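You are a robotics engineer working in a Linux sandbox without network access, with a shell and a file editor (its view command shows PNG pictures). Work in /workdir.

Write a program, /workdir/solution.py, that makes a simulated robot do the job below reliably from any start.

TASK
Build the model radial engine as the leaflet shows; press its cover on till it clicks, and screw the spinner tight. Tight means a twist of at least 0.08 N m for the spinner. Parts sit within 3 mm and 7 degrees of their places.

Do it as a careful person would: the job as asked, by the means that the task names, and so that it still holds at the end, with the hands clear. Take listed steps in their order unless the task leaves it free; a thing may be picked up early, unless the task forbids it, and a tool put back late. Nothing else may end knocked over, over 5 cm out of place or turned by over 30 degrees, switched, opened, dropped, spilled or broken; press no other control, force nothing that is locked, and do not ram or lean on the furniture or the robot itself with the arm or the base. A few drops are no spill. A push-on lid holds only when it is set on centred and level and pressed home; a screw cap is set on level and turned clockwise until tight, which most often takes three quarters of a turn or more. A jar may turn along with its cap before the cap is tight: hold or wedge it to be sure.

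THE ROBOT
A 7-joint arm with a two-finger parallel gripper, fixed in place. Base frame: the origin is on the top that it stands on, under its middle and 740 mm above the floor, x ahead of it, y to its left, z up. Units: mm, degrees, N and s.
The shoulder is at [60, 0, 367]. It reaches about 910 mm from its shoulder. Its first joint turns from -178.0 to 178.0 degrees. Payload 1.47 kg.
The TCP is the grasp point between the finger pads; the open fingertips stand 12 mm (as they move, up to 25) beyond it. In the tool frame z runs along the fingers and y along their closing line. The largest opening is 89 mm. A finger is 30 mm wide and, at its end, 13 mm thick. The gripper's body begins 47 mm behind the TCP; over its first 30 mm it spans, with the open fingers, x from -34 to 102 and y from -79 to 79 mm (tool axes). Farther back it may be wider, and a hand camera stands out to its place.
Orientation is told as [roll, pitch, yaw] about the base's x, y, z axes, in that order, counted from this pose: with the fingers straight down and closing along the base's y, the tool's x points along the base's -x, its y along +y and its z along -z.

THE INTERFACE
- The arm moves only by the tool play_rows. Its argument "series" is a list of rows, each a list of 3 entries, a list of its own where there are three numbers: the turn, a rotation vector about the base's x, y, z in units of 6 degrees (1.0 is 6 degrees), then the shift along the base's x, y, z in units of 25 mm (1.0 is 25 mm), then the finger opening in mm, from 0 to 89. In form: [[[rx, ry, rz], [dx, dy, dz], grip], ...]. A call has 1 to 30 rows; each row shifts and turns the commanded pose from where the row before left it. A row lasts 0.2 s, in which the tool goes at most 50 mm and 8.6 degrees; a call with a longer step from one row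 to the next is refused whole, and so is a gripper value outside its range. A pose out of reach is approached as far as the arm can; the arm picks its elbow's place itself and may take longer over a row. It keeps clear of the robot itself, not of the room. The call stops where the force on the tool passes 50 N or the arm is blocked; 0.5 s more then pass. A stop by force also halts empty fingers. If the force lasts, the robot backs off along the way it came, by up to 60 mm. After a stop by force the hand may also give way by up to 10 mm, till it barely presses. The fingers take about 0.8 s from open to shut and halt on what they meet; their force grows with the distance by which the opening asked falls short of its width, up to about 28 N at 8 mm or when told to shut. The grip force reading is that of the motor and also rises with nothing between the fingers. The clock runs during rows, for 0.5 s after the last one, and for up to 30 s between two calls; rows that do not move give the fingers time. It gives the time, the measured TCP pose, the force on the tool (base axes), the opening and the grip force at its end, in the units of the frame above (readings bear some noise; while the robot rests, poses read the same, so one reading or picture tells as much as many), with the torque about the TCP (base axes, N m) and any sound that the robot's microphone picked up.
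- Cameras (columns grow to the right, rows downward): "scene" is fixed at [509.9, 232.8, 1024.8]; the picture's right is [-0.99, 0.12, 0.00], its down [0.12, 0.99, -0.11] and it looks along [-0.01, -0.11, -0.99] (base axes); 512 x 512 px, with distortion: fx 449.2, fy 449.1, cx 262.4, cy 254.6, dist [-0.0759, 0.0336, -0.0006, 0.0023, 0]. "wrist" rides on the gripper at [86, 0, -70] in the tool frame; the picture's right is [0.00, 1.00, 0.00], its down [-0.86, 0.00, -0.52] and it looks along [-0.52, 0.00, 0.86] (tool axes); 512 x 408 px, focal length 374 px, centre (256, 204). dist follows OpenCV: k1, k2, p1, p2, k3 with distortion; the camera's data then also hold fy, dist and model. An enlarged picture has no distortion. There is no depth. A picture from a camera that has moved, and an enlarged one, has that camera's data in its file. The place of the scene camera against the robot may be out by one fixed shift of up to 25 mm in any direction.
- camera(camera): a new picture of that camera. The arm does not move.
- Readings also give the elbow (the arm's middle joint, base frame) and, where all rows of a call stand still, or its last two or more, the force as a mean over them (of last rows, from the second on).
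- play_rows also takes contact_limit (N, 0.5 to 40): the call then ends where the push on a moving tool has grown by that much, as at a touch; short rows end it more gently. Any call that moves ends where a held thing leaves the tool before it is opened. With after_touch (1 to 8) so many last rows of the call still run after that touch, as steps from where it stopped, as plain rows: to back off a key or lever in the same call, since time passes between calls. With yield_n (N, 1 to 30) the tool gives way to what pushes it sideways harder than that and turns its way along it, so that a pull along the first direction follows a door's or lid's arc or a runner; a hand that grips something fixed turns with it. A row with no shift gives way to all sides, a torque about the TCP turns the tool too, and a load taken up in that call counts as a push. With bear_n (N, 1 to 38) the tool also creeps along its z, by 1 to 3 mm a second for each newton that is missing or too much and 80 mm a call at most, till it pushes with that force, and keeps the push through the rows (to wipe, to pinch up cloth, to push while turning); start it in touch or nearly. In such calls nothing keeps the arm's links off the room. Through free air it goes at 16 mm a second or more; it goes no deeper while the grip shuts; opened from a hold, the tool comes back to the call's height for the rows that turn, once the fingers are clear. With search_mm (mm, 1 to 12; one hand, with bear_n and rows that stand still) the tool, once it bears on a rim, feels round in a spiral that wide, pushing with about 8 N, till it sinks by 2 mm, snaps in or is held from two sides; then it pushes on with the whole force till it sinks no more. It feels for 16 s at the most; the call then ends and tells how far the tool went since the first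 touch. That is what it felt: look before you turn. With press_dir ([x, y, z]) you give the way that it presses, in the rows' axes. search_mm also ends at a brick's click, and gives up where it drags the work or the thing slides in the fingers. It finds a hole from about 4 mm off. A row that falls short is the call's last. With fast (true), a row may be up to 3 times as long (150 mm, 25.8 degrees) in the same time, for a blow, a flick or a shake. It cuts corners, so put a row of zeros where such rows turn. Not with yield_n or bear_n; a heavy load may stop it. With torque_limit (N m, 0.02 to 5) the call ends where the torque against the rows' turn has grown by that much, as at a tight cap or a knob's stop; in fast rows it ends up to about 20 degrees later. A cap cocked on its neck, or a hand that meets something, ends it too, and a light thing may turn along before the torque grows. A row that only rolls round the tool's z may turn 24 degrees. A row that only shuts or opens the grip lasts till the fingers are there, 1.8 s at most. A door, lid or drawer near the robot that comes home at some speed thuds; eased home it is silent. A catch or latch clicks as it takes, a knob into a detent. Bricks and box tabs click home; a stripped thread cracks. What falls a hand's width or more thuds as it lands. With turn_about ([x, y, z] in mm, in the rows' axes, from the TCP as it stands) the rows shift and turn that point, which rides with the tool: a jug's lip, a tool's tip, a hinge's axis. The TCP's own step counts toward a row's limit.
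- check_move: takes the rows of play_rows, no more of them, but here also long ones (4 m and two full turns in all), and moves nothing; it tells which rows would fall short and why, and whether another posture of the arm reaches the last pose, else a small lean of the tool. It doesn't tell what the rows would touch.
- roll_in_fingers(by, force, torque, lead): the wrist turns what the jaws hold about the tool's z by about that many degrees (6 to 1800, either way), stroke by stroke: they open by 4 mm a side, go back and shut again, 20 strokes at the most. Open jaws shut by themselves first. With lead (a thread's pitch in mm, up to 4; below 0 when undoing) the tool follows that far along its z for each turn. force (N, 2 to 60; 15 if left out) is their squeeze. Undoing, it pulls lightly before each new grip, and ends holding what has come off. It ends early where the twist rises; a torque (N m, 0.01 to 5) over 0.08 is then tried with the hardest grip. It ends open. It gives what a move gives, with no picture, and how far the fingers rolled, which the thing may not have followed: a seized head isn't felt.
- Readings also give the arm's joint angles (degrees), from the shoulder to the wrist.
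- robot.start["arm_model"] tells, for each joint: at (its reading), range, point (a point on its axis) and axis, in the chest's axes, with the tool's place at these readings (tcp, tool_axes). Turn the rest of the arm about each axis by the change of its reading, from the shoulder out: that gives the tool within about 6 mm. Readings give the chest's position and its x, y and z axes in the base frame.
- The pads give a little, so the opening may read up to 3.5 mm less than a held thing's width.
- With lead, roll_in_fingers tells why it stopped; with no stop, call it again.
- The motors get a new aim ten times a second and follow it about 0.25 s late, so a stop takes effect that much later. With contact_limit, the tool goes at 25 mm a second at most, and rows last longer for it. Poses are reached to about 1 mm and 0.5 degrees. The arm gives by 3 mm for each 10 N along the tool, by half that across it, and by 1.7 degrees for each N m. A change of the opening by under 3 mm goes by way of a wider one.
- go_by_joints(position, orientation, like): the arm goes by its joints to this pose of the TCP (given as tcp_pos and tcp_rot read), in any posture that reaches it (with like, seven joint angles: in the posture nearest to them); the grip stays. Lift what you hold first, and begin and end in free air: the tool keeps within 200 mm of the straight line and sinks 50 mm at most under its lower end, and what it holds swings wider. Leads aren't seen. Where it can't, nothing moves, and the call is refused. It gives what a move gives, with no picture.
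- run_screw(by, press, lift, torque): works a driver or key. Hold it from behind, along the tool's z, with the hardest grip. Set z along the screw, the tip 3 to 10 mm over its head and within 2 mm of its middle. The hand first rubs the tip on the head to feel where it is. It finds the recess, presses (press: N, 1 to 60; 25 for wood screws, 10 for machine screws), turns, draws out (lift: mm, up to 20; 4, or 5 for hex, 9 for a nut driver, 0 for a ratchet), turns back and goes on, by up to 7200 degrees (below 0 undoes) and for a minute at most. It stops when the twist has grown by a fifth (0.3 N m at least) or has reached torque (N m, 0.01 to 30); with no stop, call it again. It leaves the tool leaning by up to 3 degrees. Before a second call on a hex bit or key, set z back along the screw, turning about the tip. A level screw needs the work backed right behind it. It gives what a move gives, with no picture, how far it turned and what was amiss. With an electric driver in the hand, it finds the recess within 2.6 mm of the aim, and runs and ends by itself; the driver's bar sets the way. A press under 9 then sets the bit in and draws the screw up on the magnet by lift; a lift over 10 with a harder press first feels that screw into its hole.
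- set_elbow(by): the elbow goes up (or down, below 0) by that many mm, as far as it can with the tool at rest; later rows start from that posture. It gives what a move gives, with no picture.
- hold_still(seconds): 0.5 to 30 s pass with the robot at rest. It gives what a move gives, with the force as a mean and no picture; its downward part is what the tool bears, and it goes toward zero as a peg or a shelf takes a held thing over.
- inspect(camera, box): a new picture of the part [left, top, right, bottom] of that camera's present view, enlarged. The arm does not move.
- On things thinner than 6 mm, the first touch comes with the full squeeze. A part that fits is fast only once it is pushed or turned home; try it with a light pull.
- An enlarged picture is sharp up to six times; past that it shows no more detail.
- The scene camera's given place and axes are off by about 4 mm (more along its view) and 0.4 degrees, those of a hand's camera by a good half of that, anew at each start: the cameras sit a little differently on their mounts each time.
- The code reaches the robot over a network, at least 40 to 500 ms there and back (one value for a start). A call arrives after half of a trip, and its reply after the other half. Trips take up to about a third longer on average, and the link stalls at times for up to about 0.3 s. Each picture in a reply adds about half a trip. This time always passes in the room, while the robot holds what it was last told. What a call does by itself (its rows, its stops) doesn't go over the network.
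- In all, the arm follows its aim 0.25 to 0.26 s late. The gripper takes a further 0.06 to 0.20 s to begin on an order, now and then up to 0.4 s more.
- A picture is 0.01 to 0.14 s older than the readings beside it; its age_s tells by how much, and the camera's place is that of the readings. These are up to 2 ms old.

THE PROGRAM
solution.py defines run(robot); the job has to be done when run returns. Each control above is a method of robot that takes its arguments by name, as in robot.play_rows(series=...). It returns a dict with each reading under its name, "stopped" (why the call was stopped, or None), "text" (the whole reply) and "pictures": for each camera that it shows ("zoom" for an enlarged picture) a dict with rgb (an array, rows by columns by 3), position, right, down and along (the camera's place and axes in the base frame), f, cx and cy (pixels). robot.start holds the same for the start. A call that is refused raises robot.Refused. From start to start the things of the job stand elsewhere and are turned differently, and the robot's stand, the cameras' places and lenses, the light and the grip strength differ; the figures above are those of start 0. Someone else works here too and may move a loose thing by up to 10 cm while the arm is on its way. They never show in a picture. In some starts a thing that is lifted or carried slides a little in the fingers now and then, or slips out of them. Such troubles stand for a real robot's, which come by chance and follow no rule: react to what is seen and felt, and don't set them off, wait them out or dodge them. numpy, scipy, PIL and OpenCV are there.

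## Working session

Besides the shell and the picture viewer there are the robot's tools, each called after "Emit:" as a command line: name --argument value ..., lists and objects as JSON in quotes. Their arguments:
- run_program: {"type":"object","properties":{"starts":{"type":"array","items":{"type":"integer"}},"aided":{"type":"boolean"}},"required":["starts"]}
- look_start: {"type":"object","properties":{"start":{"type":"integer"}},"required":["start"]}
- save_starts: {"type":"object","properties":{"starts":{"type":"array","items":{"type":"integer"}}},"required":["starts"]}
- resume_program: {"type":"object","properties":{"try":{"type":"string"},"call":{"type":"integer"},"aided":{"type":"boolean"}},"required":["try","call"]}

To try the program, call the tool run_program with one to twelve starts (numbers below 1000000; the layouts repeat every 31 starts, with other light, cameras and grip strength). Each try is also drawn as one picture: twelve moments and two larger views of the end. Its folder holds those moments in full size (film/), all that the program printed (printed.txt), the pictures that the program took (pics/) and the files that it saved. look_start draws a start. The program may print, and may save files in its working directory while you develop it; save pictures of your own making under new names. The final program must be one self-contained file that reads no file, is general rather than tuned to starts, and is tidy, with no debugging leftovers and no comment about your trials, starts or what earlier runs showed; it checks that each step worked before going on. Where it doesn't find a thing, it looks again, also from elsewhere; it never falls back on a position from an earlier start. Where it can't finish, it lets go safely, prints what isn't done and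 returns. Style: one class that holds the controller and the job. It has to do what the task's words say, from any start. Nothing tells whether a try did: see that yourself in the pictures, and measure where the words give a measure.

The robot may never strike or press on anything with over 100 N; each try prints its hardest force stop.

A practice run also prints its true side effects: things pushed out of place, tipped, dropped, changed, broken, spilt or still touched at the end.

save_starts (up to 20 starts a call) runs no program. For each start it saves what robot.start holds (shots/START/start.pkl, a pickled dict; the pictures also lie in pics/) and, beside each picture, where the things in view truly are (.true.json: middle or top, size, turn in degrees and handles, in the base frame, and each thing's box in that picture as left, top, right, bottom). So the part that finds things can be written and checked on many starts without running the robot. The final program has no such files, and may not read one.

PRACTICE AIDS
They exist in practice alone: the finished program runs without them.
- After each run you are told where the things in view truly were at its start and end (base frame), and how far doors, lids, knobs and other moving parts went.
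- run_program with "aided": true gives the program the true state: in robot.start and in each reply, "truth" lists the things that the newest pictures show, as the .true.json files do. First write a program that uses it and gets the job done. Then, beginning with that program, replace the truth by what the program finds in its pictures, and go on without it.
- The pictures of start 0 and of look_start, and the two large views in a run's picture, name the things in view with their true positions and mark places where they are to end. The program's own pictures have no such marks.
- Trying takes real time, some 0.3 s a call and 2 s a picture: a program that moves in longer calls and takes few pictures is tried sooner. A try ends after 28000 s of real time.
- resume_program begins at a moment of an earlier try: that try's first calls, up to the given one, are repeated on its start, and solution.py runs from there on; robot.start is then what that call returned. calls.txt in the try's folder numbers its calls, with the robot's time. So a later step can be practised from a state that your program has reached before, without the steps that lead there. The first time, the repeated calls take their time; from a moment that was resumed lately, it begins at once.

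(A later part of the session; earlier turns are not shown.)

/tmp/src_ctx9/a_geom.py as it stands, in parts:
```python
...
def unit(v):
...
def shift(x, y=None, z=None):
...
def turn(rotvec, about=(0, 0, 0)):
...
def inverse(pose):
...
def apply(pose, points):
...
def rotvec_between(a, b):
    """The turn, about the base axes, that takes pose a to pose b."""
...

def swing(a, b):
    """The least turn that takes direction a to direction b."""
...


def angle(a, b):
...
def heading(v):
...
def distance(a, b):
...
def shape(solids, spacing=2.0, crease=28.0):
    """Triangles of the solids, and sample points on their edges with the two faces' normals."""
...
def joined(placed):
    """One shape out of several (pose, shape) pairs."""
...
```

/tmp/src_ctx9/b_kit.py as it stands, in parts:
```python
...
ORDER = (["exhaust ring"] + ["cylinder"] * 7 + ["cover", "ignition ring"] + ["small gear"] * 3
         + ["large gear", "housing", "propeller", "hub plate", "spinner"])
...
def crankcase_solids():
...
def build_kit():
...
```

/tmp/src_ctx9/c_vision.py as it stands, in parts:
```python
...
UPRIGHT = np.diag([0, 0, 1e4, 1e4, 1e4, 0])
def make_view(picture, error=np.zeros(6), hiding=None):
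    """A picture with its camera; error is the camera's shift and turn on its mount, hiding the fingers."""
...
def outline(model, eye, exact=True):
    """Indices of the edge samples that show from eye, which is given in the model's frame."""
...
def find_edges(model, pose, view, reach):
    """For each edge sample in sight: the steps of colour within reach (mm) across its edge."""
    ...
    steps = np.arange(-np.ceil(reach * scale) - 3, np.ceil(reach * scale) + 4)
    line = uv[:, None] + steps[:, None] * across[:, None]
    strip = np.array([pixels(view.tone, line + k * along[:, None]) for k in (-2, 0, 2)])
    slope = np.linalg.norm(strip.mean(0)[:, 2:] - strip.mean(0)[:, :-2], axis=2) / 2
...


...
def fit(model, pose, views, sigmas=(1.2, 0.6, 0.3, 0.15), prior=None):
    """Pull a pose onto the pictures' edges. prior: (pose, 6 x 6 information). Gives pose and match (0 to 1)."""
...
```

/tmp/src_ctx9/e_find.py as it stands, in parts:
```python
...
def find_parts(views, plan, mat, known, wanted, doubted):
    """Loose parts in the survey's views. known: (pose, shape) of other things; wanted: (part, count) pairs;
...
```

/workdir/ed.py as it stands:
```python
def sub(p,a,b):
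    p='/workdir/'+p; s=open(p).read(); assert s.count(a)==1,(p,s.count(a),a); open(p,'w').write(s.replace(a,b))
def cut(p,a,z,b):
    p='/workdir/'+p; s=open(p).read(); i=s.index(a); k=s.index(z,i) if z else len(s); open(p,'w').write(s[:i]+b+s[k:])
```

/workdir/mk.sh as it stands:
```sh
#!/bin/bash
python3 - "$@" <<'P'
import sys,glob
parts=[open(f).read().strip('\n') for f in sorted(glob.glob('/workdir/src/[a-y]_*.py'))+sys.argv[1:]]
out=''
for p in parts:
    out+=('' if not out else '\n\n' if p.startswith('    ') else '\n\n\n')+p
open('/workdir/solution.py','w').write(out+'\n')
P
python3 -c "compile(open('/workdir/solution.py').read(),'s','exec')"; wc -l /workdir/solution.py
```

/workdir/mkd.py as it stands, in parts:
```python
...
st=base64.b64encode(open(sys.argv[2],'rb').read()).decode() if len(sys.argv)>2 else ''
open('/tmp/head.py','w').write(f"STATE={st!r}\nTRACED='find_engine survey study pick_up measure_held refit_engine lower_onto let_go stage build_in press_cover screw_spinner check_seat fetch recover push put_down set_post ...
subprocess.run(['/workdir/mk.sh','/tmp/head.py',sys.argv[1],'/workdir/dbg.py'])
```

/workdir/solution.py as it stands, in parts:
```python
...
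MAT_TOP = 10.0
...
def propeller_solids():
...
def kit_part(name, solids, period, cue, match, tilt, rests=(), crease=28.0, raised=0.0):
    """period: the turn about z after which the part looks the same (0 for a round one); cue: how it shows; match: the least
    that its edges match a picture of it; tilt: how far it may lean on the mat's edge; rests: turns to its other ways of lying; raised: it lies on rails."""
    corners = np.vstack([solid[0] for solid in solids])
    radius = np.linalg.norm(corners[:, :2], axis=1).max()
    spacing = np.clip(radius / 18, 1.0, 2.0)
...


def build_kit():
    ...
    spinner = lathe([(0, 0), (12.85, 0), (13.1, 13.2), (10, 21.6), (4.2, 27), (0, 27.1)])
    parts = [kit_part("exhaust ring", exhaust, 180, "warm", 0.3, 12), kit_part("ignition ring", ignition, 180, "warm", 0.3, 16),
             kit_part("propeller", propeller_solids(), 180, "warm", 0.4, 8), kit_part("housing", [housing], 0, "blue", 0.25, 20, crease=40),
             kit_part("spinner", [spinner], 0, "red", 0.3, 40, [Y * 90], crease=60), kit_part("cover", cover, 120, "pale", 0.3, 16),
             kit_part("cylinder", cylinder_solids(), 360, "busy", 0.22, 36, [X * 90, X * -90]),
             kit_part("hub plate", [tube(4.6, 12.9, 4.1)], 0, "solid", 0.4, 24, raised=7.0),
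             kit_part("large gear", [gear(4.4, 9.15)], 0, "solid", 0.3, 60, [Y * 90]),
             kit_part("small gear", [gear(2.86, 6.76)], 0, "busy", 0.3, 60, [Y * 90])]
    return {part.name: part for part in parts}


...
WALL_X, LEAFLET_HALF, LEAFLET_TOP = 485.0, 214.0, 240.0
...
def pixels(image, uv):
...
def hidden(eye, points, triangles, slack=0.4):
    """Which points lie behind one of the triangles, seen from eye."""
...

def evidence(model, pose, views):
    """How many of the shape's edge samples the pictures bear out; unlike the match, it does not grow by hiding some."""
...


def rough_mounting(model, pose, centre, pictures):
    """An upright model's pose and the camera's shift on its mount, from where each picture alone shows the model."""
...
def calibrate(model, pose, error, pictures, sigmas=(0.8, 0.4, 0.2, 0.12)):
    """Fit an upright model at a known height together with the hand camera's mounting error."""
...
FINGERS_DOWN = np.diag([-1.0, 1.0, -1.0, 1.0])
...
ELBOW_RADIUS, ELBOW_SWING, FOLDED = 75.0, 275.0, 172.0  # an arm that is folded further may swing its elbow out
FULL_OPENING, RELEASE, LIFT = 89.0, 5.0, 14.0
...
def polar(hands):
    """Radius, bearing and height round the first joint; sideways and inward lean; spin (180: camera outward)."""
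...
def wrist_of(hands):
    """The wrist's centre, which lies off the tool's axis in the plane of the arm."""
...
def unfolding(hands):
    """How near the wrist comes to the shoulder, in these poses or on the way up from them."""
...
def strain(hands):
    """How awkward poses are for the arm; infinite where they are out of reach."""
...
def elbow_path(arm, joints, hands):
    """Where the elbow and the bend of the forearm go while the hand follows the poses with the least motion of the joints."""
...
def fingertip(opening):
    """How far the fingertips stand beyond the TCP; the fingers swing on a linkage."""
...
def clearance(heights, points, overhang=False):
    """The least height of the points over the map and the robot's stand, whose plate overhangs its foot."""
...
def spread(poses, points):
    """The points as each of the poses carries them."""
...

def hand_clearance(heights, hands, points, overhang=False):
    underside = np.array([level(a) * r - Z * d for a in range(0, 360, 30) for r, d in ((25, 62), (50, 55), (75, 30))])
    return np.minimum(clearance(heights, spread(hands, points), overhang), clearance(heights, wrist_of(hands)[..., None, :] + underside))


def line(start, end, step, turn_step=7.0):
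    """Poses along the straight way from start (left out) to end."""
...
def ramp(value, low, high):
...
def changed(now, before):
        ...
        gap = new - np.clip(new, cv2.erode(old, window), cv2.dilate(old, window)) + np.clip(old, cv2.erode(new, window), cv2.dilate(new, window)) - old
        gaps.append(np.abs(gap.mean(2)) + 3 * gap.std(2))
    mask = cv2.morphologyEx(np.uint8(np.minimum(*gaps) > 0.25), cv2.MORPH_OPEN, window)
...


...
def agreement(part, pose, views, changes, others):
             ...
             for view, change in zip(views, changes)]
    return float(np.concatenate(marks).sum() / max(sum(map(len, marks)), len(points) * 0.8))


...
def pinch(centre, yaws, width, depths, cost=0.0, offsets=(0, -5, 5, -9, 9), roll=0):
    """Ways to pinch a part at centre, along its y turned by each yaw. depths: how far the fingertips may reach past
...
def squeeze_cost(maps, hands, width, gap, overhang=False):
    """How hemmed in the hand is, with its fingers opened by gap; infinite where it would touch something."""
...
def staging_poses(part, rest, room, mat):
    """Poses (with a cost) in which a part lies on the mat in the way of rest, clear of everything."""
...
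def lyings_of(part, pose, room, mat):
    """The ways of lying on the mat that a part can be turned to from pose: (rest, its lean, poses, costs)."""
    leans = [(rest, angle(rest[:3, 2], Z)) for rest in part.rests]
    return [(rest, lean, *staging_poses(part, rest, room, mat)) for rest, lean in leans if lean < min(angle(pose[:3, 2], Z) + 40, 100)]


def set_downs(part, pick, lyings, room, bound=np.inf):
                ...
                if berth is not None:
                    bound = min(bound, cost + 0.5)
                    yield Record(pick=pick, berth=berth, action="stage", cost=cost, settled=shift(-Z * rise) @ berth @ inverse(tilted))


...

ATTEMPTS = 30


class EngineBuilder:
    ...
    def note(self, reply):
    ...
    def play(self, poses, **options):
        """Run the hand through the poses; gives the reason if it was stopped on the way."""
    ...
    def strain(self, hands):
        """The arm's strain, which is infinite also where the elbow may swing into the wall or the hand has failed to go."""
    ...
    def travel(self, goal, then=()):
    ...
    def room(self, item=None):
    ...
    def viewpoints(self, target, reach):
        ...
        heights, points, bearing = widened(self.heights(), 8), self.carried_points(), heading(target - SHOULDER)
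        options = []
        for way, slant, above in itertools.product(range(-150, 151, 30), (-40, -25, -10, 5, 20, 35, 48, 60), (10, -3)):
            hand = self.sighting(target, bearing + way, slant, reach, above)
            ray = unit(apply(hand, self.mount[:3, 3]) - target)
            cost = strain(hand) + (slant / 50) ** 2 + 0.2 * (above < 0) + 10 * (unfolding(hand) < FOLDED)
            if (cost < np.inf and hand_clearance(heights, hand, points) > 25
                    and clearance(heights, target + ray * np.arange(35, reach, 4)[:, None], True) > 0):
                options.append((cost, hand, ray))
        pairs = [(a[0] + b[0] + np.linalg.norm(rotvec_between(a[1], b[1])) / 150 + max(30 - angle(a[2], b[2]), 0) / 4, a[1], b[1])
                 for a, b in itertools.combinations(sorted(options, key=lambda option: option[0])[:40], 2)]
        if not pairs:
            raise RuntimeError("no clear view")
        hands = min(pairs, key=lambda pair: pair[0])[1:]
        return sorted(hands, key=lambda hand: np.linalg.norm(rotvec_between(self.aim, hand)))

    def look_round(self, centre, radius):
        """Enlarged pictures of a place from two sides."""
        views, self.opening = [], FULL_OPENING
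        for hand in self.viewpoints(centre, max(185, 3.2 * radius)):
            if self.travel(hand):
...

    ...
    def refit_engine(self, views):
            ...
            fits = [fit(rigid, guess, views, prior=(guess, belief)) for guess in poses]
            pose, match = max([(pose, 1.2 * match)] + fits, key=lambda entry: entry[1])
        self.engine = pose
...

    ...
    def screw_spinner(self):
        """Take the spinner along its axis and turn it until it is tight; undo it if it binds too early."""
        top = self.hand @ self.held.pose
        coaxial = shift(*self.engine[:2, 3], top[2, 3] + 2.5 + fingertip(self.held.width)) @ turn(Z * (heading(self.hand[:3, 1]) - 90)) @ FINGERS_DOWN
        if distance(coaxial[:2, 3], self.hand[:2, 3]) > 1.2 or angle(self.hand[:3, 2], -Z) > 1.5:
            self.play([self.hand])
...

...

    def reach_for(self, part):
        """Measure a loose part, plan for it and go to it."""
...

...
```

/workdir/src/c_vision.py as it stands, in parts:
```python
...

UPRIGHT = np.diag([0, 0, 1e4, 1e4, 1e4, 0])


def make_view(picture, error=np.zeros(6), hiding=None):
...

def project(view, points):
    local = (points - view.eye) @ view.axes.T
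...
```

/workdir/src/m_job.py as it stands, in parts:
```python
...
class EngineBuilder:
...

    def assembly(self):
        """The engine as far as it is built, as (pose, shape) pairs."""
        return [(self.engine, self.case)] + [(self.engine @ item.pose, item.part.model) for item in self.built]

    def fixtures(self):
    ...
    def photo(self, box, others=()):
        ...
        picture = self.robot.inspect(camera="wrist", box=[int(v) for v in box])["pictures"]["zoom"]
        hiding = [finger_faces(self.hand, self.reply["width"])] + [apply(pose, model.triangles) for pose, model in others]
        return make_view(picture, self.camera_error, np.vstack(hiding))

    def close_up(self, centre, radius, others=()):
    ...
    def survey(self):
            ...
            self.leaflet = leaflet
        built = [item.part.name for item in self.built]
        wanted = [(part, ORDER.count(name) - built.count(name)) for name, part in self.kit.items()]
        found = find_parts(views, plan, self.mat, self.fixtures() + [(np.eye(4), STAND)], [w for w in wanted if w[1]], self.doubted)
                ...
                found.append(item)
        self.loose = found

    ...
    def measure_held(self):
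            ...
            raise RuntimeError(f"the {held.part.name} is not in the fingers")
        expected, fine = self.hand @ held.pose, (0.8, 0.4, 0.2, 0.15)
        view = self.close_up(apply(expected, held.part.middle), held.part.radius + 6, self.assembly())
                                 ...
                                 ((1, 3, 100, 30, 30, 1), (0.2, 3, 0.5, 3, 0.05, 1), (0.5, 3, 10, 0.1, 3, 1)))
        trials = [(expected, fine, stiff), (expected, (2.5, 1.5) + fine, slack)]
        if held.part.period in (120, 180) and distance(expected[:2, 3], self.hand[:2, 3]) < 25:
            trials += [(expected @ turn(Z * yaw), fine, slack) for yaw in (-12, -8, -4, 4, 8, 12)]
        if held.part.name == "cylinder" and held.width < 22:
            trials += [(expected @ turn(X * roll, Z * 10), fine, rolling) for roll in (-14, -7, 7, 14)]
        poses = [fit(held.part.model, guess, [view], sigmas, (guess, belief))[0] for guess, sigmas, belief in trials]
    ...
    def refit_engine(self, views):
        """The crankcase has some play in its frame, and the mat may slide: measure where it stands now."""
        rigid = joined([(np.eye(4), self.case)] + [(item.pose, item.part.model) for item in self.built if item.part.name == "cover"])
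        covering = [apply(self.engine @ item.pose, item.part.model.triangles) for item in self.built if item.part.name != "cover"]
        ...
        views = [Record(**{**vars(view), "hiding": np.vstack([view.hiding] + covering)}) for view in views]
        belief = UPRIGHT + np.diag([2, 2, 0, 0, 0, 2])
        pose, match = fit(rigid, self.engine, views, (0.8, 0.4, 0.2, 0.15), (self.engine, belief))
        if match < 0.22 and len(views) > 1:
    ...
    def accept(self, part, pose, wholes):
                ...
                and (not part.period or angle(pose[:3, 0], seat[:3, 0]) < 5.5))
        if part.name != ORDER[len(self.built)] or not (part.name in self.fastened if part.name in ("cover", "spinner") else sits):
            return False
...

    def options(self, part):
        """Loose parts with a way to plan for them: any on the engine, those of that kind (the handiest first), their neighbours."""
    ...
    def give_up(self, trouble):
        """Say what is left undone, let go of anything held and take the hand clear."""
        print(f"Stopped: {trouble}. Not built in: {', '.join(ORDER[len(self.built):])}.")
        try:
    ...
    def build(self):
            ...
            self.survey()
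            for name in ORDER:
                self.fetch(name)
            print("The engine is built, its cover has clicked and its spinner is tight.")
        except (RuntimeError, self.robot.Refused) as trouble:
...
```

View /workdir/runs/030_start98/film.png

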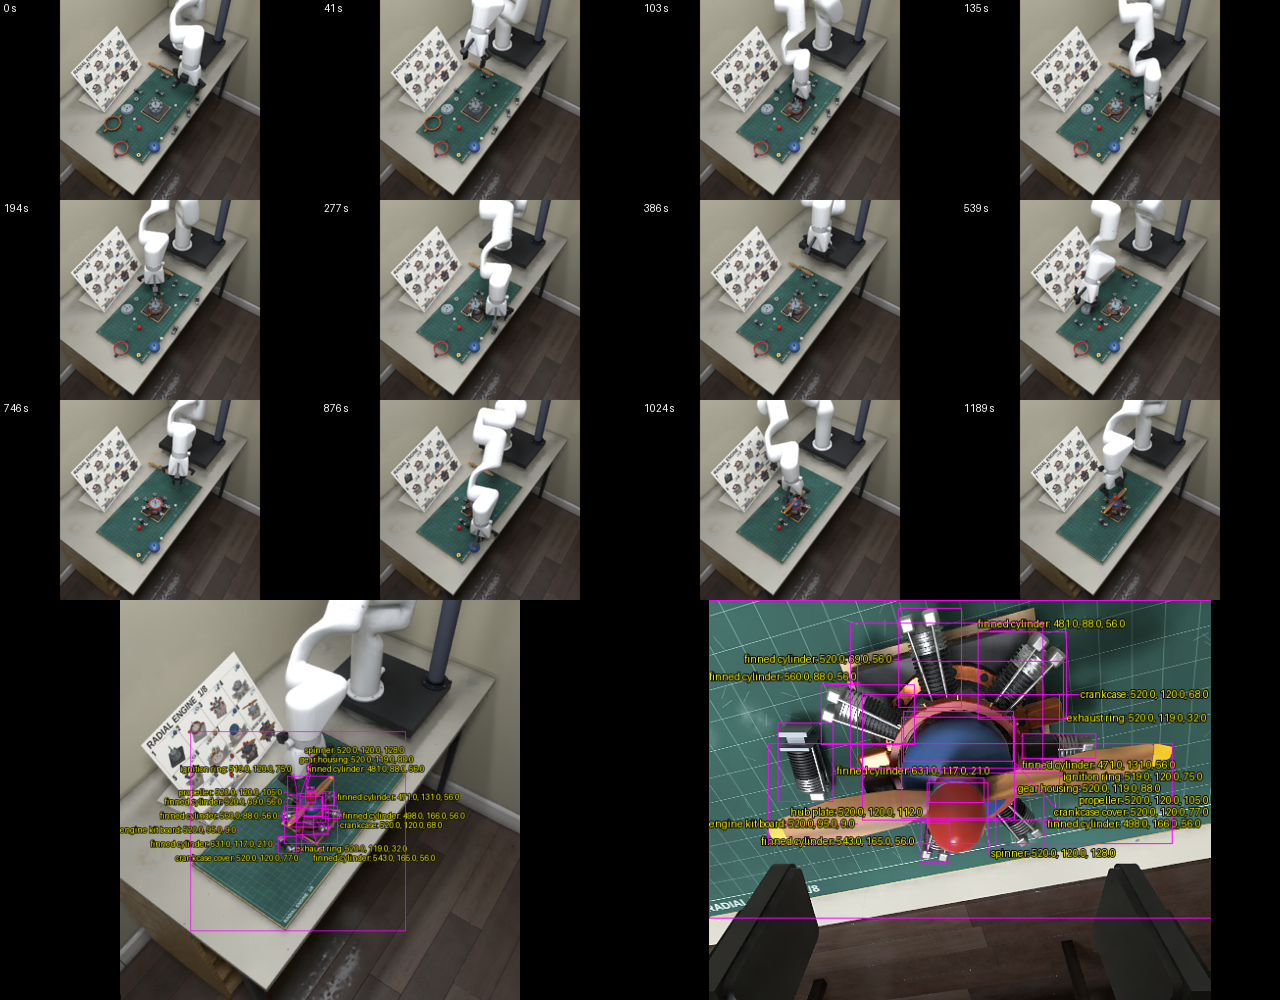

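```bash
cd /workdir && cat > t22.py <<'E'
"""roll call statistics"""
from dev import *
import sys,collections
KIT=build_kit(); CASE=shape(crankcase_solids(),2.5)
def presence(part,pose,views,others):
    hiding=np.vstack([apply(p,m.triangles) for p,m in others])
    vs=[Record(**{**vars(v),'hiding':hiding}) for v in views]
    n=sum(len(e.points) for v in vs if (e:=find_edges(part.model,pose,v,0.5)) is not None)
    n0=sum(len(outline(part.model,apply(inverse(pose),v.eye))) for v in vs)
    return fit(part.model,pose,vs,(0.8,0.4,0.2,0.15),(pose,np.diag([3,3,3,1,1,1])))[1],n/n0
S=collections.defaultdict(list); t=time.time()
for run in sys.argv[1:]:
    files=sorted(glob.glob(f'runs/{run}/state*.pkl')); states=[pickle.load(open(f,'rb')) for f in files]; final=states[-1]['built']; seen=set()
    for st in states:
        k=len(st['built'])
        if k in seen: continue
        seen.add(k)
        views=[make_view({**p,'rgb':cv2.imdecode(np.frombuffer(p['rgb'],np.uint8),1)},st['s']['camera_error']) for p,e in st['sights']]; E=st['sights'][0][1]
        for i,b in enumerate(final[:k+3]):
            if i>=k and k not in (4,6,7,9,11,12,13,14,15,16): continue
            if i<k and k not in (1,8,10,14,15,16,17): continue
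            if i>k and b['part']!=final[k]['part']: continue
            others=[(E,CASE)]+[(E@o['pose'],KIT[o['part']].rough) for o in st['built'] if o is not (st['built'][i] if i<k else None)]
            m,v=presence(KIT[b['part']],E@b['pose'],views,others); S[b['part'],i<k,k if i<k else 0].append((m,v))
for key in sorted(S):
    a=np.array(S[key]); print(key,len(a),'match',np.percentile(a[:,0],[0,10,50,90,100]),'visible',np.percentile(a[:,1],[0,50,100]))
print(time.time()-t)
E
timeout 570 python3 t22.py 041_start156 041_start157 041_start158 041_start159 041_start162 041_start164 041_start166 041_start167 041_start168
```

```text
('cover', True, 10) 9 match [0.44 0.49 0.52 0.57 0.61] visible [0.54 0.59 0.62]
('cover', True, 14) 9 match [0.43 0.46 0.56 0.58 0.58] visible [0.42 0.47 0.48]
('cover', True, 15) 9 match [0.28 0.39 0.44 0.47 0.48] visible [0.2 0.2 0.2]
('cover', True, 16) 9 match [0.32 0.33 0.39 0.5  0.51] visible [0.17 0.18 0.18]
('cover', True, 17) 9 match [0.32 0.34 0.4  0.48 0.5 ] visible [0.17 0.18 0.18]
('cylinder', False, 0) 54 match [0.04 0.04 0.05 0.07 0.12] visible [0.85 0.86 0.92]
('cylinder', True, 8) 63 match [0.31 0.34 0.38 0.43 0.44] visible [0.85 0.87 0.93]
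('cylinder', True, 10) 63 match [0.27 0.3  0.36 0.4  0.42] visible [0.55 0.66 0.71]
('cylinder', True, 14) 63 match [0.27 0.3  0.35 0.39 0.42] visible [0.55 0.66 0.71]
('cylinder', True, 15) 63 match [0.28 0.3  0.35 0.39 0.4 ] visible [0.55 0.66 0.71]
('cylinder', True, 16) 63 match [0.27 0.3  0.36 0.39 0.4 ] visible [0.32 0.62 0.69]
('cylinder', True, 17) 63 match [0.27 0.3  0.35 0.38 0.4 ] visible [0.32 0.62 0.7 ]
('exhaust ring', True, 1) 9 match [0.48 0.49 0.57 0.58 0.59] visible [0.74 0.74 0.76]
('exhaust ring', True, 8) 9 match [0.38 0.4  0.47 0.49 0.49] visible [0.33 0.35 0.38]
('exhaust ring', True, 10) 9 match [0.36 0.41 0.46 0.49 0.51] visible [0.28 0.29 0.31]
('exhaust ring', True, 14) 9 match [0.35 0.39 0.44 0.48 0.48] visible [0.28 0.29 0.31]
('exhaust ring', True, 15) 9 match [0.39 0.4  0.46 0.49 0.49] visible [0.28 0.29 0.31]
('exhaust ring', True, 16) 9 match [0.36 0.37 0.45 0.47 0.48] visible [0.25 0.28 0.31]
('exhaust ring', True, 17) 9 match [0.38 0.41 0.45 0.47 0.49] visible [0.25 0.28 0.31]
('housing', False, 0) 9 match [0.15 0.17 0.29 0.31 0.31] visible [0.88 0.88 0.88]
('housing', True, 15) 9 match [0.52 0.52 0.55 0.58 0.61] visible [0.88 0.88 0.88]
('housing', True, 16) 9 match [0.46 0.5  0.55 0.59 0.6 ] visible [0.55 0.55 0.56]
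('housing', True, 17) 9 match [0.46 0.5  0.54 0.55 0.58] visible [0.54 0.55 0.57]
('hub plate', False, 0) 9 match [0.15 0.16 0.18 0.2  0.21] visible [0.84 0.84 0.85]
('hub plate', True, 17) 9 match [0.47 0.52 0.6  0.65 0.68] visible [0.84 0.84 0.85]
('ignition ring', False, 0) 9 match [0.15 0.16 0.18 0.18 0.19] visible [0.82 0.82 0.83]
('ignition ring', True, 10) 9 match [0.41 0.41 0.44 0.49 0.5 ] visible [0.82 0.82 0.83]
('ignition ring', True, 14) 9 match [0.39 0.41 0.44 0.49 0.49] visible [0.82 0.82 0.83]
('ignition ring', True, 15) 9 match [0.38 0.39 0.42 0.44 0.47] visible [0.7  0.7  0.71]
('ignition ring', True, 16) 9 match [0.34 0.36 0.43 0.43 0.44] visible [0.52 0.53 0.53]
('ignition ring', True, 17) 9 match [0.35 0.36 0.39 0.43 0.43] visible [0.52 0.53 0.54]
('large gear', False, 0) 9 match [0.06 0.07 0.08 0.09 0.1 ] visible [0.73 0.75 0.76]
('large gear', True, 14) 9 match [0.29 0.32 0.34 0.4  0.41] visible [0.73 0.75 0.75]
('large gear', True, 15) 9 match [0. 0. 0. 0. 0.] visible [0. 0. 0.]
('large gear', True, 16) 9 match [0. 0. 0. 0. 0.] visible [0. 0. 0.]
('large gear', True, 17) 9 match [0. 0. 0. 0. 0.] visible [0. 0. 0.]
('propeller', False, 0) 9 match [0.03 0.03 0.03 0.06 0.07] visible [0.9 0.9 0.9]
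('propeller', True, 16) 9 match [0.59 0.61 0.64 0.66 0.67] visible [0.9 0.9 0.9]
('propeller', True, 17) 9 match [0.63 0.65 0.68 0.71 0.71] visible [0.65 0.66 0.66]
('small gear', False, 0) 27 match [0.04 0.05 0.07 0.1  0.12] visible [0.65 0.7  0.9 ]
('small gear', True, 14) 27 match [0.31 0.35 0.4  0.44 0.46] visible [0.65 0.71 0.9 ]
('small gear', True, 15) 27 match [0. 0. 0. 0. 0.] visible [0. 0. 0.]
('small gear', True, 16) 27 match [0. 0. 0. 0. 0.] visible [0. 0. 0.]
('small gear', True, 17) 27 match [0. 0. 0. 0. 0.] visible [0. 0. 0.]
191.2013201713562
```

```bash
cd /workdir && python3 - <<'E'
from ed import *
B,C,D,E,F,M=[f'src/{n}.py' for n in 'b_kit c_vision d_hand e_find f_grasp m_job'.split()]
# roll call
sub(C,'def project(view, points):','''def screened(view, placed):
    """The view, in which these (pose, shape) pairs may hide things too."""
    return Record(**{**vars(view), "hiding": np.vstack([view.hiding] + [apply(pose, model.triangles) for pose, model in placed])})


def project(view, points):''')
sub(M,'''        hiding = [finger_faces(self.hand, self.reply["width"])] + [apply(pose, model.triangles) for pose, model in others]
        return make_view(picture, self.camera_error, np.vstack(hiding))
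''','''        return screened(make_view(picture, self.camera_error, finger_faces(self.hand, self.reply["width"])), others)
''')
cut(M,'        rigid = joined([(np.eye(4), self.case)] + [(item.pose, item.part.model)','        belief = UPRIGHT + np.diag','''        cover = [(item.pose, item.part.model) for item in self.built if item.part.name == "cover"]
        covering = [(self.engine @ item.pose, item.part.model) for item in self.built if item.part.name != "cover"]
        if self.held is not None:
            covering.append((self.hand @ self.held.pose, self.held.part.model))
        rigid, views = joined([(np.eye(4), self.case)] + cover), [screened(view, covering) for view in views]
''')
sub(M,'''    def assembly(self):
        """The engine as far as it is built, as (pose, shape) pairs."""
        return [(self.engine, self.case)] + [(self.engine @ item.pose, item.part.model) for item in self.built]
''','''    # ---- what is where

    def due(self):
        """The names of the parts that are still to be built in, in their order."""
        built = [item.part.name for item in self.built]
        return [name for k, name in enumerate(ORDER) if ORDER[:k].count(name) >= built.count(name)]

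    def assembly(self, without=None):
        """The engine as far as it is built, as (pose, shape) pairs."""
        parts = [(self.engine @ item.pose, item.part.model) for item in self.built if item is not without]
        return [(self.engine, self.case)] + parts
''')
cut(M,'        built = [item.part.name for item in self.built]\n        wanted','        self.loose = found','''        due = self.due()
        wanted = [(part, due.count(name)) for name, part in self.kit.items() if name in due]
        found = find_parts(views, plan, self.mat, self.fixtures() + [(np.eye(4), STAND)], wanted, self.doubted)
        for item in self.loose:
            if (sum(other.part is item.part for other in found) < due.count(item.part.name)
                    and all(distance(item.middle, other.middle) > 15 for other in found)):
                item.studied = False
                found.append(item)
''')
sub(M,'if part.name != ORDER[len(self.built)] or not','if part.name != self.due()[0] or not')
sub(M,"', '.join(ORDER[len(self.built):])","', '.join(self.due())")
sub(M,'''    def options(self, part):''','''    def roll_call(self):
        """Take a closer look at any part that no longer shows in its seat, and strike it off if it is gone."""
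        for item in self.built[:-1]:
            pose, views = self.engine @ item.pose, [screened(view, self.assembly(item)) for view in self.sights]
            match = fit(item.part.model, pose, views, FINE, (pose, np.diag([3, 3, 3, 1, 1, 1])))[1]
            if 0 < match < 0.65 * item.part.match and item.part.name not in self.fastened:
                self.built = [other for other in self.built if other is not item]
                try:
                    self.check_seat(item.part, item.pose)
                except RuntimeError as trouble:
                    print(f"{trouble}; looking for it")
                    self.survey()

    # ---- the order of work

    def options(self, part):''')
sub(M,'''            for name in ORDER:
                self.fetch(name)
''','''            while self.due():
                self.roll_call()
                self.fetch(self.due()[0])
''')
sub(C,'UPRIGHT = np.diag([0, 0, 1e4, 1e4, 1e4, 0])\n','UPRIGHT = np.diag([0, 0, 1e4, 1e4, 1e4, 0])\nFINE = (0.8, 0.4, 0.2, 0.15)  # the stages of a fit that starts near its end\n')
sub(M,'fit(rigid, self.engine, views, (0.8, 0.4, 0.2, 0.15), (self.engine, belief))','fit(rigid, self.engine, views, FINE, (self.engine, belief))')
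sub(M,'expected, fine = self.hand @ held.pose, (0.8, 0.4, 0.2, 0.15)','expected = self.hand @ held.pose')
s=open(M).read().replace('(expected, fine, stiff), (expected, (2.5, 1.5) + fine, slack)','(expected, FINE, stiff), (expected, (2.5, 1.5) + FINE, slack)').replace(', fine, slack)',', FINE, slack)').replace(', fine, rolling)',', FINE, rolling)'); open(M,'w').write(s)
E
./mk.sh; awk 'length>128{print FILENAME":"FNR": "$0}' src/*.py
```

```text
1893 /workdir/solution.py
src/b_kit.py:43:     blade = loft([[(x, w, 5.8 + rise), (x, 0, 5.8 + w / 9), (x, -w, 5.8 - rise), (x, 0, 5.8 - w / 9)] for x, w, rise in stations])
src/b_kit.py:58:     that its edges match a picture of it; tilt: how far it may lean on the mat's edge; rests: turns to its other ways of lying; raised: it lies on rails."""
src/b_kit.py:81:              kit_part("propeller", propeller_solids(), 180, "warm", 0.4, 8), kit_part("housing", [housing], 0, "blue", 0.25, 20, crease=40),
src/b_kit.py:82:              kit_part("spinner", [spinner], 0, "red", 0.3, 40, [Y * 90], crease=60), kit_part("cover", cover, 120, "pale", 0.3, 16),
src/c_vision.py:21:     return Record(**{**vars(view), "hiding": np.vstack([view.hiding] + [apply(pose, model.triangles) for pose, model in placed])})
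src/d_hand.py:59:     cost = (np.maximum(np.maximum(stretch - 590, 210 - stretch), 0) / 25 + np.maximum(40 - spare, 0) / 25 + abs(spin - 180) / 400
src/d_hand.py:166:     return np.minimum(clearance(heights, spread(hands, points), overhang), clearance(heights, wrist_of(hands)[..., None, :] + underside))
src/e_find.py:48:     specks = cv2.erode(cv2.morphologyEx(ramp(contrast, 0.12, 0.22), cv2.MORPH_CLOSE, np.ones((7, 7))), np.ones((9, 9))) * (outside > 7)
src/e_find.py:213:             apart = all(distance(item.middle, other.middle) > min(item.part.radius + other.part.radius - 3, 20) for other in chosen)
src/e_find.py:223:     rays = np.dstack([*np.meshgrid(*[(np.arange(n) - c) / now.f for n, c in zip(now.rgb.shape[1::-1], now.centre)]), np.ones(now.rgb.shape[:2])]) @ now.axes
src/e_find.py:228:         old = pixels(np.log(cv2.GaussianBlur(before.rgb.astype(np.float32), (0, 0), 1.0) + 25), project(before, apply(motion, points)))
src/e_find.py:230:         gap = new - np.clip(new, cv2.erode(old, window), cv2.dilate(old, window)) + np.clip(old, cv2.erode(new, window), cv2.dilate(new, window)) - old
src/e_find.py:260:     marks = [pixels(cv2.dilate(change, np.ones((5, 5))), project(view, points[~hidden(view.eye, points, hiding, 2.0)])[None]).ravel()
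src/f_grasp.py:31:         barrel = [p for yaw, cost in ((0, 0.0), (180, 0.4)) for p in pinch((5, 0, 10), (yaw,), 19.9, (7, 5.5, 4, 2.5), cost, (0, -3, 3, -7, 7))]
src/f_grasp.py:112:             squeeze = np.array([squeeze_cost(room.rest, hands[batch[same]], width, gap, True) + extra for gap, extra in ((11, 0), (6, 0.6), (3.5, 1.5))])
src/f_grasp.py:179:     return [(rest, lean, *staging_poses(part, rest, room, mat)) for rest, lean in leans if lean < min(angle(pose[:3, 2], Z) + 40, 100)]
src/f_grasp.py:196:                     yield Record(pick=pick, berth=berth, action="stage", cost=cost, settled=shift(-Z * rise) @ berth @ inverse(tilted))
src/f_grasp.py:234:             if pick.opening < FULL_OPENING and squeeze_cost(room.rest, pick.hand[None], pick.width, pick.opening - pick.width, True) < np.inf:
src/f_grasp.py:262:                           for height in (2.5, MAT_TOP + 2) for way in (0, 20, -20, 180, 160, 200) for lean in range(-60, 61, 5)])
src/m_job.py:96:         return WALL_X - ELBOW_RADIUS - apply(inverse(self.engine), elbow_path(self.arm, self.reply["joint angles"], poses))[:, 0].max()
src/m_job.py:184:         self.engine, _ = max((fit(self.case, pose, [view], prior=(pose, UPRIGHT)) for pose in poses), key=lambda entry: entry[1])
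src/m_job.py:190:         self.engine, self.camera_error, match = calibrate(self.case, *rough_mounting(self.case, self.engine, centre, pictures), pictures)
src/m_job.py:230:             self.travel(self.sighting(apply(self.mat, X * across) + along * (255 * strip + further), heading(along), slant, 440))
src/m_job.py:259:         pairs = [(a[0] + b[0] + np.linalg.norm(rotvec_between(a[1], b[1])) / 150 + max(30 - angle(a[2], b[2]), 0) / 4, a[1], b[1])
src/m_job.py:342:         stopped = self.play(line(self.aim, hand @ shift(-Z * 6), 4) + line(hand @ shift(-Z * 6), hand, 2) + [hand], contact_limit=6)
src/m_job.py:395:         return distance(apply(pose, held.part.middle), apply(expected, held.part.middle)) > 2.5 or angle(pose[:3, 2], expected[:3, 2]) > 5
src/m_job.py:512:         self.note(self.robot.roll_in_fingers(by=degrees, force=15, torque=0.12 if degrees > 0 else 0.3, lead=1.1 * np.sign(degrees)))
src/m_job.py:519:         coaxial = shift(*self.engine[:2, 3], top[2, 3] + 2.5 + fingertip(self.held.width)) @ turn(Z * (heading(self.hand[:3, 1]) - 90)) @ FINGERS_DOWN
src/m_job.py:556:         pose, match = max((fit(part.model, guess, views, prior=(guess, np.diag([3, 3, 0.1, 0.3, 0.3, 0.05]))) for guess in guesses),
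src/m_job.py:577:         """Loose parts with a way to plan for them: any on the engine, those of that kind (the handiest first), their neighbours."""
src/m_job.py:581:         items = sorted((item for item in self.loose if item.part is part), key=lambda item: (item.pose[2, 2] < 0.9, abs(polar(item.pose)[0] - 480)))
src/m_job.py:585:             near = sorted((other for other in self.loose if other is not item), key=lambda other: distance(other.middle, item.middle))
src/m_job.py:586:             yield from ((other, staging_plans) for other in near[:3] if distance(other.middle, item.middle) < 90 + other.part.radius)
src/m_job.py:600:                 in_and_out = [pick.hand, shift(Z * pick.lift) @ pick.hand, *line(shift(Z * pick.lift) @ pick.hand, pick.hover, 20)]
```

```bash
cd /workdir && python3 - <<'E'
from ed import *
B,C,D,E,F,M=[f'src/{n}.py' for n in 'b_kit c_vision d_hand e_find f_grasp m_job'.split()]
sub(B,'''(x, 0, 5.8 - w / 9)] for x, w, rise in stations])''','''(x, 0, 5.8 - w / 9)]
                  for x, w, rise in stations])''')
cut(B,'    """period: the turn about z','    corners = np.vstack','''    """period: the turn about z after which the part looks the same (0 for a round one); cue: how it shows;
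    match: the least that its edges match a picture of it; tilt: how far it may lean on the mat's edge;
    rests: turns to its other ways of lying; raised: the height of the rails that it comes on."""
''')
cut(B,'    parts = [kit_part("exhaust ring"','             kit_part("cylinder"','''    parts = [kit_part("exhaust ring", exhaust, 180, "warm", 0.3, 12),
             kit_part("ignition ring", ignition, 180, "warm", 0.3, 16),
             kit_part("propeller", propeller_solids(), 180, "warm", 0.4, 8),
             kit_part("housing", [housing], 0, "blue", 0.25, 20, crease=40),
             kit_part("spinner", [spinner], 0, "red", 0.3, 40, [Y * 90], crease=60),
             kit_part("cover", cover, 120, "pale", 0.3, 16),
''')
sub(C,'''    return Record(**{**vars(view), "hiding": np.vstack([view.hiding] + [apply(pose, model.triangles) for pose, model in placed])})
''','''    hiding = np.vstack([view.hiding] + [apply(pose, model.triangles) for pose, model in placed])
    return Record(**{**vars(view), "hiding": hiding})
''')
sub(D,''' / 25 + np.maximum(40 - spare, 0) / 25 + abs(spin - 180) / 400
            + (sideways''',''' / 25 + np.maximum(40 - spare, 0) / 25
            + abs(spin - 180) / 400 + (sideways''')
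sub(D,'''    return np.minimum(clearance(heights, spread(hands, points), overhang), clearance(heights, wrist_of(hands)[..., None, :] + underside))
''','''    wrist = wrist_of(hands)[..., None, :] + underside
    return np.minimum(clearance(heights, spread(hands, points), overhang), clearance(heights, wrist))
''')
sub(D,'''def hand_clearance(heights, hands, points, overhang=False):
''','''def hand_clearance(heights, hands, points, overhang=False):
    """The clearance of the points that the hand carries and of the wrist's underside, for each pose."""
''')
sub(E,'''    specks = cv2.erode(cv2.morphologyEx(ramp(contrast, 0.12, 0.22), cv2.MORPH_CLOSE, np.ones((7, 7))), np.ones((9, 9))) * (outside > 7)
''','''    specks = cv2.morphologyEx(ramp(contrast, 0.12, 0.22), cv2.MORPH_CLOSE, window)
    specks = cv2.erode(specks, np.ones((9, 9))) * (outside > 7)
''')
sub(E,'''min(item.part.radius + other.part.radius - 3, 20) for other in chosen)''','''min(item.part.radius + other.part.radius - 3, 20)
                        for other in chosen)''')
cut(E,'    rays = np.dstack([*np.meshgrid(*[(np.arange(n) - c)','        gaps.append(','''    xs, ys = ((np.arange(size) - centre) / now.f for size, centre in zip(now.rgb.shape[1::-1], now.centre))
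    rays = np.dstack([*np.meshgrid(xs, ys), np.ones(now.rgb.shape[:2])]) @ now.axes
    points = now.eye + rays * (MAT_TOP + 35 - now.eye[2]) / rays[..., 2:]
    new, earlier = (np.log(cv2.GaussianBlur(view.rgb.astype(np.float32), (0, 0), 1.0) + 25) for view in (now, before))
    gaps, window = [], np.ones((3, 3))

    def beyond(image, other):
        return image - np.clip(image, cv2.erode(other, window), cv2.dilate(other, window))

    for motion in (np.eye(4), before.engine @ inverse(now.engine)):
        old = pixels(earlier, project(before, apply(motion, points)))
        old += np.median(new - old, axis=(0, 1))
        gap = beyond(new, old) - beyond(old, new)
''')
cut(E,'    marks = [pixels(cv2.dilate(change, np.ones((5, 5)))','    return float(np.concatenate(marks)','''    shown = [project(view, points[~hidden(view.eye, points, hiding, 2.0)]) for view in views]
    marks = [pixels(cv2.dilate(change, np.ones((5, 5))), uv[None]).ravel() for uv, change in zip(shown, changes)]
''')
sub(F,'''        barrel = [p for yaw, cost in ((0, 0.0), (180, 0.4)) for p in pinch(''','''        barrel = [p for yaw, cost in ((0, 0.0), (180, 0.4))
                  for p in pinch(''')
sub(F,'''width, gap, True) + extra for gap, extra in ((11, 0), (6, 0.6), (3.5, 1.5))])''','''width, gap, True) + extra
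                                for gap, extra in ((11, 0), (6, 0.6), (3.5, 1.5))])''')
sub(F,'''    leans = [(rest, angle(rest[:3, 2], Z)) for rest in part.rests]
    return [(rest, lean, *staging_poses(part, rest, room, mat)) for rest, lean in leans if lean < min(angle(pose[:3, 2], Z) + 40, 100)]
''','''    leans, most = [(rest, angle(rest[:3, 2], Z)) for rest in part.rests], min(angle(pose[:3, 2], Z) + 40, 100)
    return [(rest, lean, *staging_poses(part, rest, room, mat)) for rest, lean in leans if lean < most]
''')
sub(F,'''                    bound = min(bound, cost + 0.5)
                    yield Record(pick=pick, berth=berth, action="stage", cost=cost, settled=shift(-Z * rise) @ berth @ inverse(tilted))
''','''                    bound, settled = min(bound, cost + 0.5), shift(-Z * rise) @ berth @ inverse(tilted)
                    yield Record(pick=pick, berth=berth, action="stage", cost=cost, settled=settled)
''')
sub(F,'''            if pick.opening < FULL_OPENING and squeeze_cost(room.rest, pick.hand[None], pick.width, pick.opening - pick.width, True) < np.inf:
''','''            squeeze = squeeze_cost(room.rest, pick.hand[None], pick.width, pick.opening - pick.width, True)
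            if pick.opening < FULL_OPENING and squeeze < np.inf:
''')
sub(F,'''(0, 20, -20, 180, 160, 200) for lean in range(-60, 61, 5)])''','''(0, 20, -20, 180, 160, 200)
                          for lean in range(-60, 61, 5)])''')
sub(M,'''        return WALL_X - ELBOW_RADIUS - apply(inverse(self.engine), elbow_path(self.arm, self.reply["joint angles"], poses))[:, 0].max()
''','''        path = apply(inverse(self.engine), elbow_path(self.arm, self.reply["joint angles"], poses))
        return WALL_X - ELBOW_RADIUS - path[:, 0].max()
''')
sub(M,'''        self.engine, _ = max((fit(self.case, pose, [view], prior=(pose, UPRIGHT)) for pose in poses), key=lambda entry: entry[1])
''','''        self.engine, _ = best_of(fit(self.case, pose, [view], prior=(pose, UPRIGHT)) for pose in poses)
''')
sub(M,'''        self.engine, self.camera_error, match = calibrate(self.case, *rough_mounting(self.case, self.engine, centre, pictures), pictures)
''','''        pose, error = rough_mounting(self.case, self.engine, centre, pictures)
        self.engine, self.camera_error, match = calibrate(self.case, pose, error, pictures)
''')
sub(M,'''            self.travel(self.sighting(apply(self.mat, X * across) + along * (255 * strip + further), heading(along), slant, 440))
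''','''            target = apply(self.mat, X * across) + along * (255 * strip + further)
            self.travel(self.sighting(target, heading(along), slant, 440))
''')
cut(M,'        options = []\n        for way, slant, above','    def look_round','''        options = []
        for way, slant, above in itertools.product(range(-150, 151, 30), (-40, -25, -10, 5, 20, 35, 48, 60), (10, -3)):
            hand = self.sighting(target, bearing + way, slant, reach, above)
            ray = unit(apply(hand, self.mount[:3, 3]) - target)
            cost = strain(hand) + (slant / 50) ** 2 + 0.2 * (above < 0) + 10 * (unfolding(hand) < FOLDED)
            if (cost < np.inf and hand_clearance(heights, hand, points) > 25
                    and clearance(heights, target + ray * np.arange(35, reach, 4)[:, None], True) > 0):
                options.append(Record(cost=cost, hand=hand, ray=ray))
        if len(options) < 2:
            raise RuntimeError("there is no clear view")

        def joint_cost(pair):
            a, b = pair
            return a.cost + b.cost + turn_between(a.hand, b.hand) / 150 + max(30 - angle(a.ray, b.ray), 0) / 4

        pair = min(itertools.combinations(sorted(options, key=lambda option: option.cost)[:40], 2), key=joint_cost)
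        return sorted((option.hand for option in pair), key=lambda hand: turn_between(self.aim, hand))

''')
sub(M,'''        stopped = self.play(line(self.aim, hand @ shift(-Z * 6), 4) + line(hand @ shift(-Z * 6), hand, 2) + [hand], contact_limit=6)
''','''        near = hand @ shift(-Z * 6)
        stopped = self.play(line(self.aim, near, 4) + line(near, hand, 2) + [hand], contact_limit=6)
''')
sub(M,'''        return distance(apply(pose, held.part.middle), apply(expected, held.part.middle)) > 2.5 or angle(pose[:3, 2], expected[:3, 2]) > 5
''','''        slide = distance(apply(pose, held.part.middle), apply(expected, held.part.middle))
        return slide > 2.5 or angle(pose[:3, 2], expected[:3, 2]) > 5
''')
sub(M,'''        self.note(self.robot.roll_in_fingers(by=degrees, force=15, torque=0.12 if degrees > 0 else 0.3, lead=1.1 * np.sign(degrees)))
''','''        torque, lead = (TIGHT, PITCH) if degrees > 0 else (2.5 * TIGHT, -PITCH)
        self.note(self.robot.roll_in_fingers(by=degrees, force=15, torque=torque, lead=lead))
''')
sub(M,'ATTEMPTS = 30\n','ATTEMPTS = 30\nTIGHT, PITCH = 0.12, 1.1  # the twist (N m) that the spinner is screwed to, and its thread\n')
sub(M,'''        top = self.hand @ self.held.pose
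        coaxial = shift(*self.engine[:2, 3], top[2, 3] + 2.5 + fingertip(self.held.width)) @ turn(Z * (heading(self.hand[:3, 1]) - 90)) @ FINGERS_DOWN
''','''        height = (self.hand @ self.held.pose)[2, 3] + 2.5 + fingertip(self.held.width)
        coaxial = shift(*self.engine[:2, 3], height) @ turn(Z * (heading(self.hand[:3, 1]) - 90)) @ FINGERS_DOWN
''')
sub(M,'''        pose, match = max((fit(part.model, guess, views, prior=(guess, np.diag([3, 3, 0.1, 0.3, 0.3, 0.05]))) for guess in guesses),
                          key=lambda entry: entry[1])
''','''        belief = np.diag([3, 3, 0.1, 0.3, 0.3, 0.05])
        pose, match = best_of(fit(part.model, guess, views, prior=(guess, belief)) for guess in guesses)
''')
sub(M,'pose, match = max([(pose, 1.2 * match)] + fits, key=lambda entry: entry[1])','pose, match = best_of([(pose, 1.2 * match)] + fits)')
sub(C,'def evidence(model','''def best_of(fits):
    return max(fits, key=lambda entry: entry[1])


def evidence(model''')
cut(M,'        """Loose parts with a way to plan for them','    def reach_for','''        """Loose parts, each with a way to plan for it: any on the engine, then those of that kind, then their neighbours."""
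        for item in self.loose:
            if distance(item.middle[:2], self.engine[:2, 3]) < 70:
                yield item, plans_for if item.part is part else staging_plans
        items = [item for item in self.loose if item.part is part]
        items.sort(key=lambda item: (item.pose[2, 2] < 0.9, abs(polar(item.pose)[0] - 480)))
        for planner in (plans_for, skewed_plans, push_plans):
            yield from ((item, planner) for item in items)
        for item in items:
            near = [other for other in self.loose if 0 < distance(other.middle, item.middle) < 90 + other.part.radius]
            near.sort(key=lambda other: distance(other.middle, item.middle))
            yield from ((other, staging_plans) for other in near[:3])

''')
sub(M,'''                in_and_out = [pick.hand, shift(Z * pick.lift) @ pick.hand, *line(shift(Z * pick.lift) @ pick.hand, pick.hover, 20)]
                if self.travel(pick.hover, in_and_out):
''','''                raised = shift(Z * pick.lift) @ pick.hand
                if self.travel(pick.hover, [pick.hand, raised, *line(raised, pick.hover, 20)]):
''')
sub('src/a_geom.py','def swing(a, b):','''def turn_between(a, b):
    return float(np.linalg.norm(rotvec_between(a, b)))


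def swing(a, b):''')
import re
s=open(M).read(); s=re.sub(r'np\.linalg\.norm\(rotvec_between\(([\w.]+), ([\w.]+)\)\)',r'turn_between(\1, \2)',s); open(M,'w').write(s)
E
./mk.sh; awk 'length>128{print FILENAME":"FNR": "$0}' src/*.py; cat > lint.py <<'E'
import ast,re,builtins,collections
src=open('/workdir/solution.py').read(); tree=ast.parse(src)
words=collections.Counter(re.findall(r'[A-Za-z_]\w*',src))
for n in ast.walk(tree):
    if isinstance(n,(ast.FunctionDef,ast.ClassDef)) and words[n.name]<2: print('unused def',n.name)
for n in tree.body:
    if isinstance(n,ast.Assign):
        for t in ast.walk(n.targets[0]):
            if isinstance(t,ast.Name) and words[t.id]<2: print('unused const',t.id)
top={n.name for n in tree.body if isinstance(n,(ast.FunctionDef,ast.ClassDef))}|{t.id for n in tree.body if isinstance(n,ast.Assign) for t in ast.walk(n.targets[0]) if isinstance(t,ast.Name)}|{(a.asname or a.name) for n in tree.body if isinstance(n,(ast.Import,ast.ImportFrom)) for a in n.names}|set(dir(builtins))
for f in [n for n in tree.body if isinstance(n,ast.FunctionDef)]+[m for n in tree.body if isinstance(n,ast.ClassDef) for m in n.body if isinstance(m,ast.FunctionDef)]:
    st={n.id for n in ast.walk(f) if isinstance(n,ast.Name) and isinstance(n.ctx,ast.Store)}|{a.arg for n in ast.walk(f) if isinstance(n,ast.arguments) for a in n.args+n.kwonlyargs+[x for x in (n.vararg,n.kwarg) if x]}|{n.name for n in ast.walk(f) if isinstance(n,(ast.FunctionDef,ast.ExceptHandler)) and n is not f and n.name}
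    ld={n.id for n in ast.walk(f) if isinstance(n,ast.Name) and isinstance(n.ctx,ast.Load)}
    for x in ld-st-top: print('undefined',f.name,x)
    for x in st-ld-{'_','self'}: print('unused',f.name,x)
    for x in st&(top-set(dir(builtins))): print('shadows',f.name,x)
E
python3 lint.py
```

```text
1932 /workdir/solution.py
unused def __init__
shadows find_edges line
unused push_plans seats
```

```bash
cd /workdir && python3 - <<'E'
from ed import *
sub('src/c_vision.py','    line = uv[:, None] + steps[:, None] * across[:, None]\n    strip = np.array([pixels(view.tone, line + k','    probes = uv[:, None] + steps[:, None] * across[:, None]\n    strip = np.array([pixels(view.tone, probes + k')
sub('mkd.py','search_engine measure_case','search_engine measure_case roll_call')
E
timeout 500 python3 t3.py 37 46 | tail -30; python3 mkd.py main1.py; cat main1.py
```

```text
start 37
  cylinder r407 tilt0 STAGE cost 5.1 (1.8) w54.4 o11 [  0.  -0. 160.] [376.  55.  44.  -0.  -0. 185.] tilt 0 t3.4
  cylinder r308 tilt0 STAGE cost 4.9 (1.1) w54.4 o11 [  0.  -0. 237.] [376.  55.  35.  -0.  -0. 185.] tilt 0 t4.9
  cylinder r184 tilt0 STAGE cost 7.0 (2.7) w54.4 o11 [ -3.  20. 188.] [381.  59.  37.  -0.  20. 181.] tilt 0 t2.4
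  ignition ring r717 tilt15 STAGE cost 5.4 (1.6) w5.6 o11 [  8. -17. 183.] [505.  15.  41.   0. -30. 180.] tilt 0 t2.5
start 46
  cylinder r453 tilt0 STAGE cost 5.2 (1.8) w54.4 o11 [  0.   0. 208.] [610.  11.  44.  -0.  -0. 184.] tilt 0 t2.5
  cylinder r408 tilt91 STAGE cost 11.3 (4.2) w54.4 o6 [ -6.   9. 218.] [540.   4.  49.  12. -61. 191.] tilt 18 t8.4
  cylinder r363 tilt91 STAGE cost 8.4 (2.3) w54.4 o11 [ -5.  30. 190.] [542.   4.  42.   8. -41. 191.] tilt 18 t4.2
  NONE ignition ring [902. 229.   0.] yaw 92.00 tilt 0.00 1.9
2066 /workdir/solution.py
def main(j):
    if not STATE: j.find_engine(); j.survey()
    for name in ORDER[len(j.built):18]: j.fetch(name)
```

```bash
cd /workdir && python3 - <<'E'
import json,glob
for s in range(16):
    f=sorted(glob.glob(f'shots/{s}/pics/*scene*.true.json'))
    if not f: print(s,'none'); continue
    d=json.load(open(f[0])); T=d if isinstance(d,list) else d.get('things') or list(d.values())[0]
    far=sorted(T,key=lambda t:-((t.get('middle') or t.get('top'))[0]-60)**2-(t.get('middle') or t.get('top'))[1]**2)[:2]
    print(s,[(t['name'],t.get('middle'),round((((t.get('middle') or t.get('top'))[0]-60)**2+(t.get('middle') or t.get('top'))[1]**2)**.5)) for t in far])
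E
grep -h "ignition" runs/026_start46/log.txt runs/030_start108/log.txt runs/041_start170/log.txt | cut -c1-330 | head -12
```

```text
[  30   47.1]  > study ignition ring
[  36   83.2]    locate ignition ring [839.76 252.13   6.75] yaw 125.4 tilt 12.2 m 0.04 off [13.04  8.61 -1.81] sunk 1.3 green 0.27
[ 349  560.5]  > fetch ignition ring
[ 349  560.5]    > study ignition ring
[ 355  565.9]      locate ignition ring [826.85 242.56   9.52] yaw 98.5 tilt 13.7 m 0.55 off [-0.15  0.26  0.38] sunk -0.57 green 0.0
[ 355  565.9]    plan plan ignition ring stage cost 8.4 (4.0) w5.6 o11 [790.  19.  45.  19. -35. 195.] [623.  12.  52.   2. -34. 183.] tcp [25.6 26.1 29.4] t0.6
[ 357  571.5]    > pick_up ignition ring 
[ 369  591.4]    > study ignition ring
[ 375  595.3]      locate ignition ring [679.14  93.91  10.39] yaw 69.9 tilt 0.1 m 0.54 off [-2.45  0.48  0.4 ] sunk -0.28 green 0.0
[ 375  595.3]    plan plan ignition ring seat cost 0.2 (0.2) w76.0 o11 [626.   9.  29.  -0.  -0. 261.] [490.  20.  86.  -0.  -0. 180.] tcp [ 0.   0.  18.3] t0.1
[ 377  600.4]    > pick_up ignition ring Traceback (most recent call last):
  File "<stdin>", line 6, in <module>
  File "<stdin>", line 6, in <lambda>
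TypeError: 'NoneType' object is not subscriptable
```

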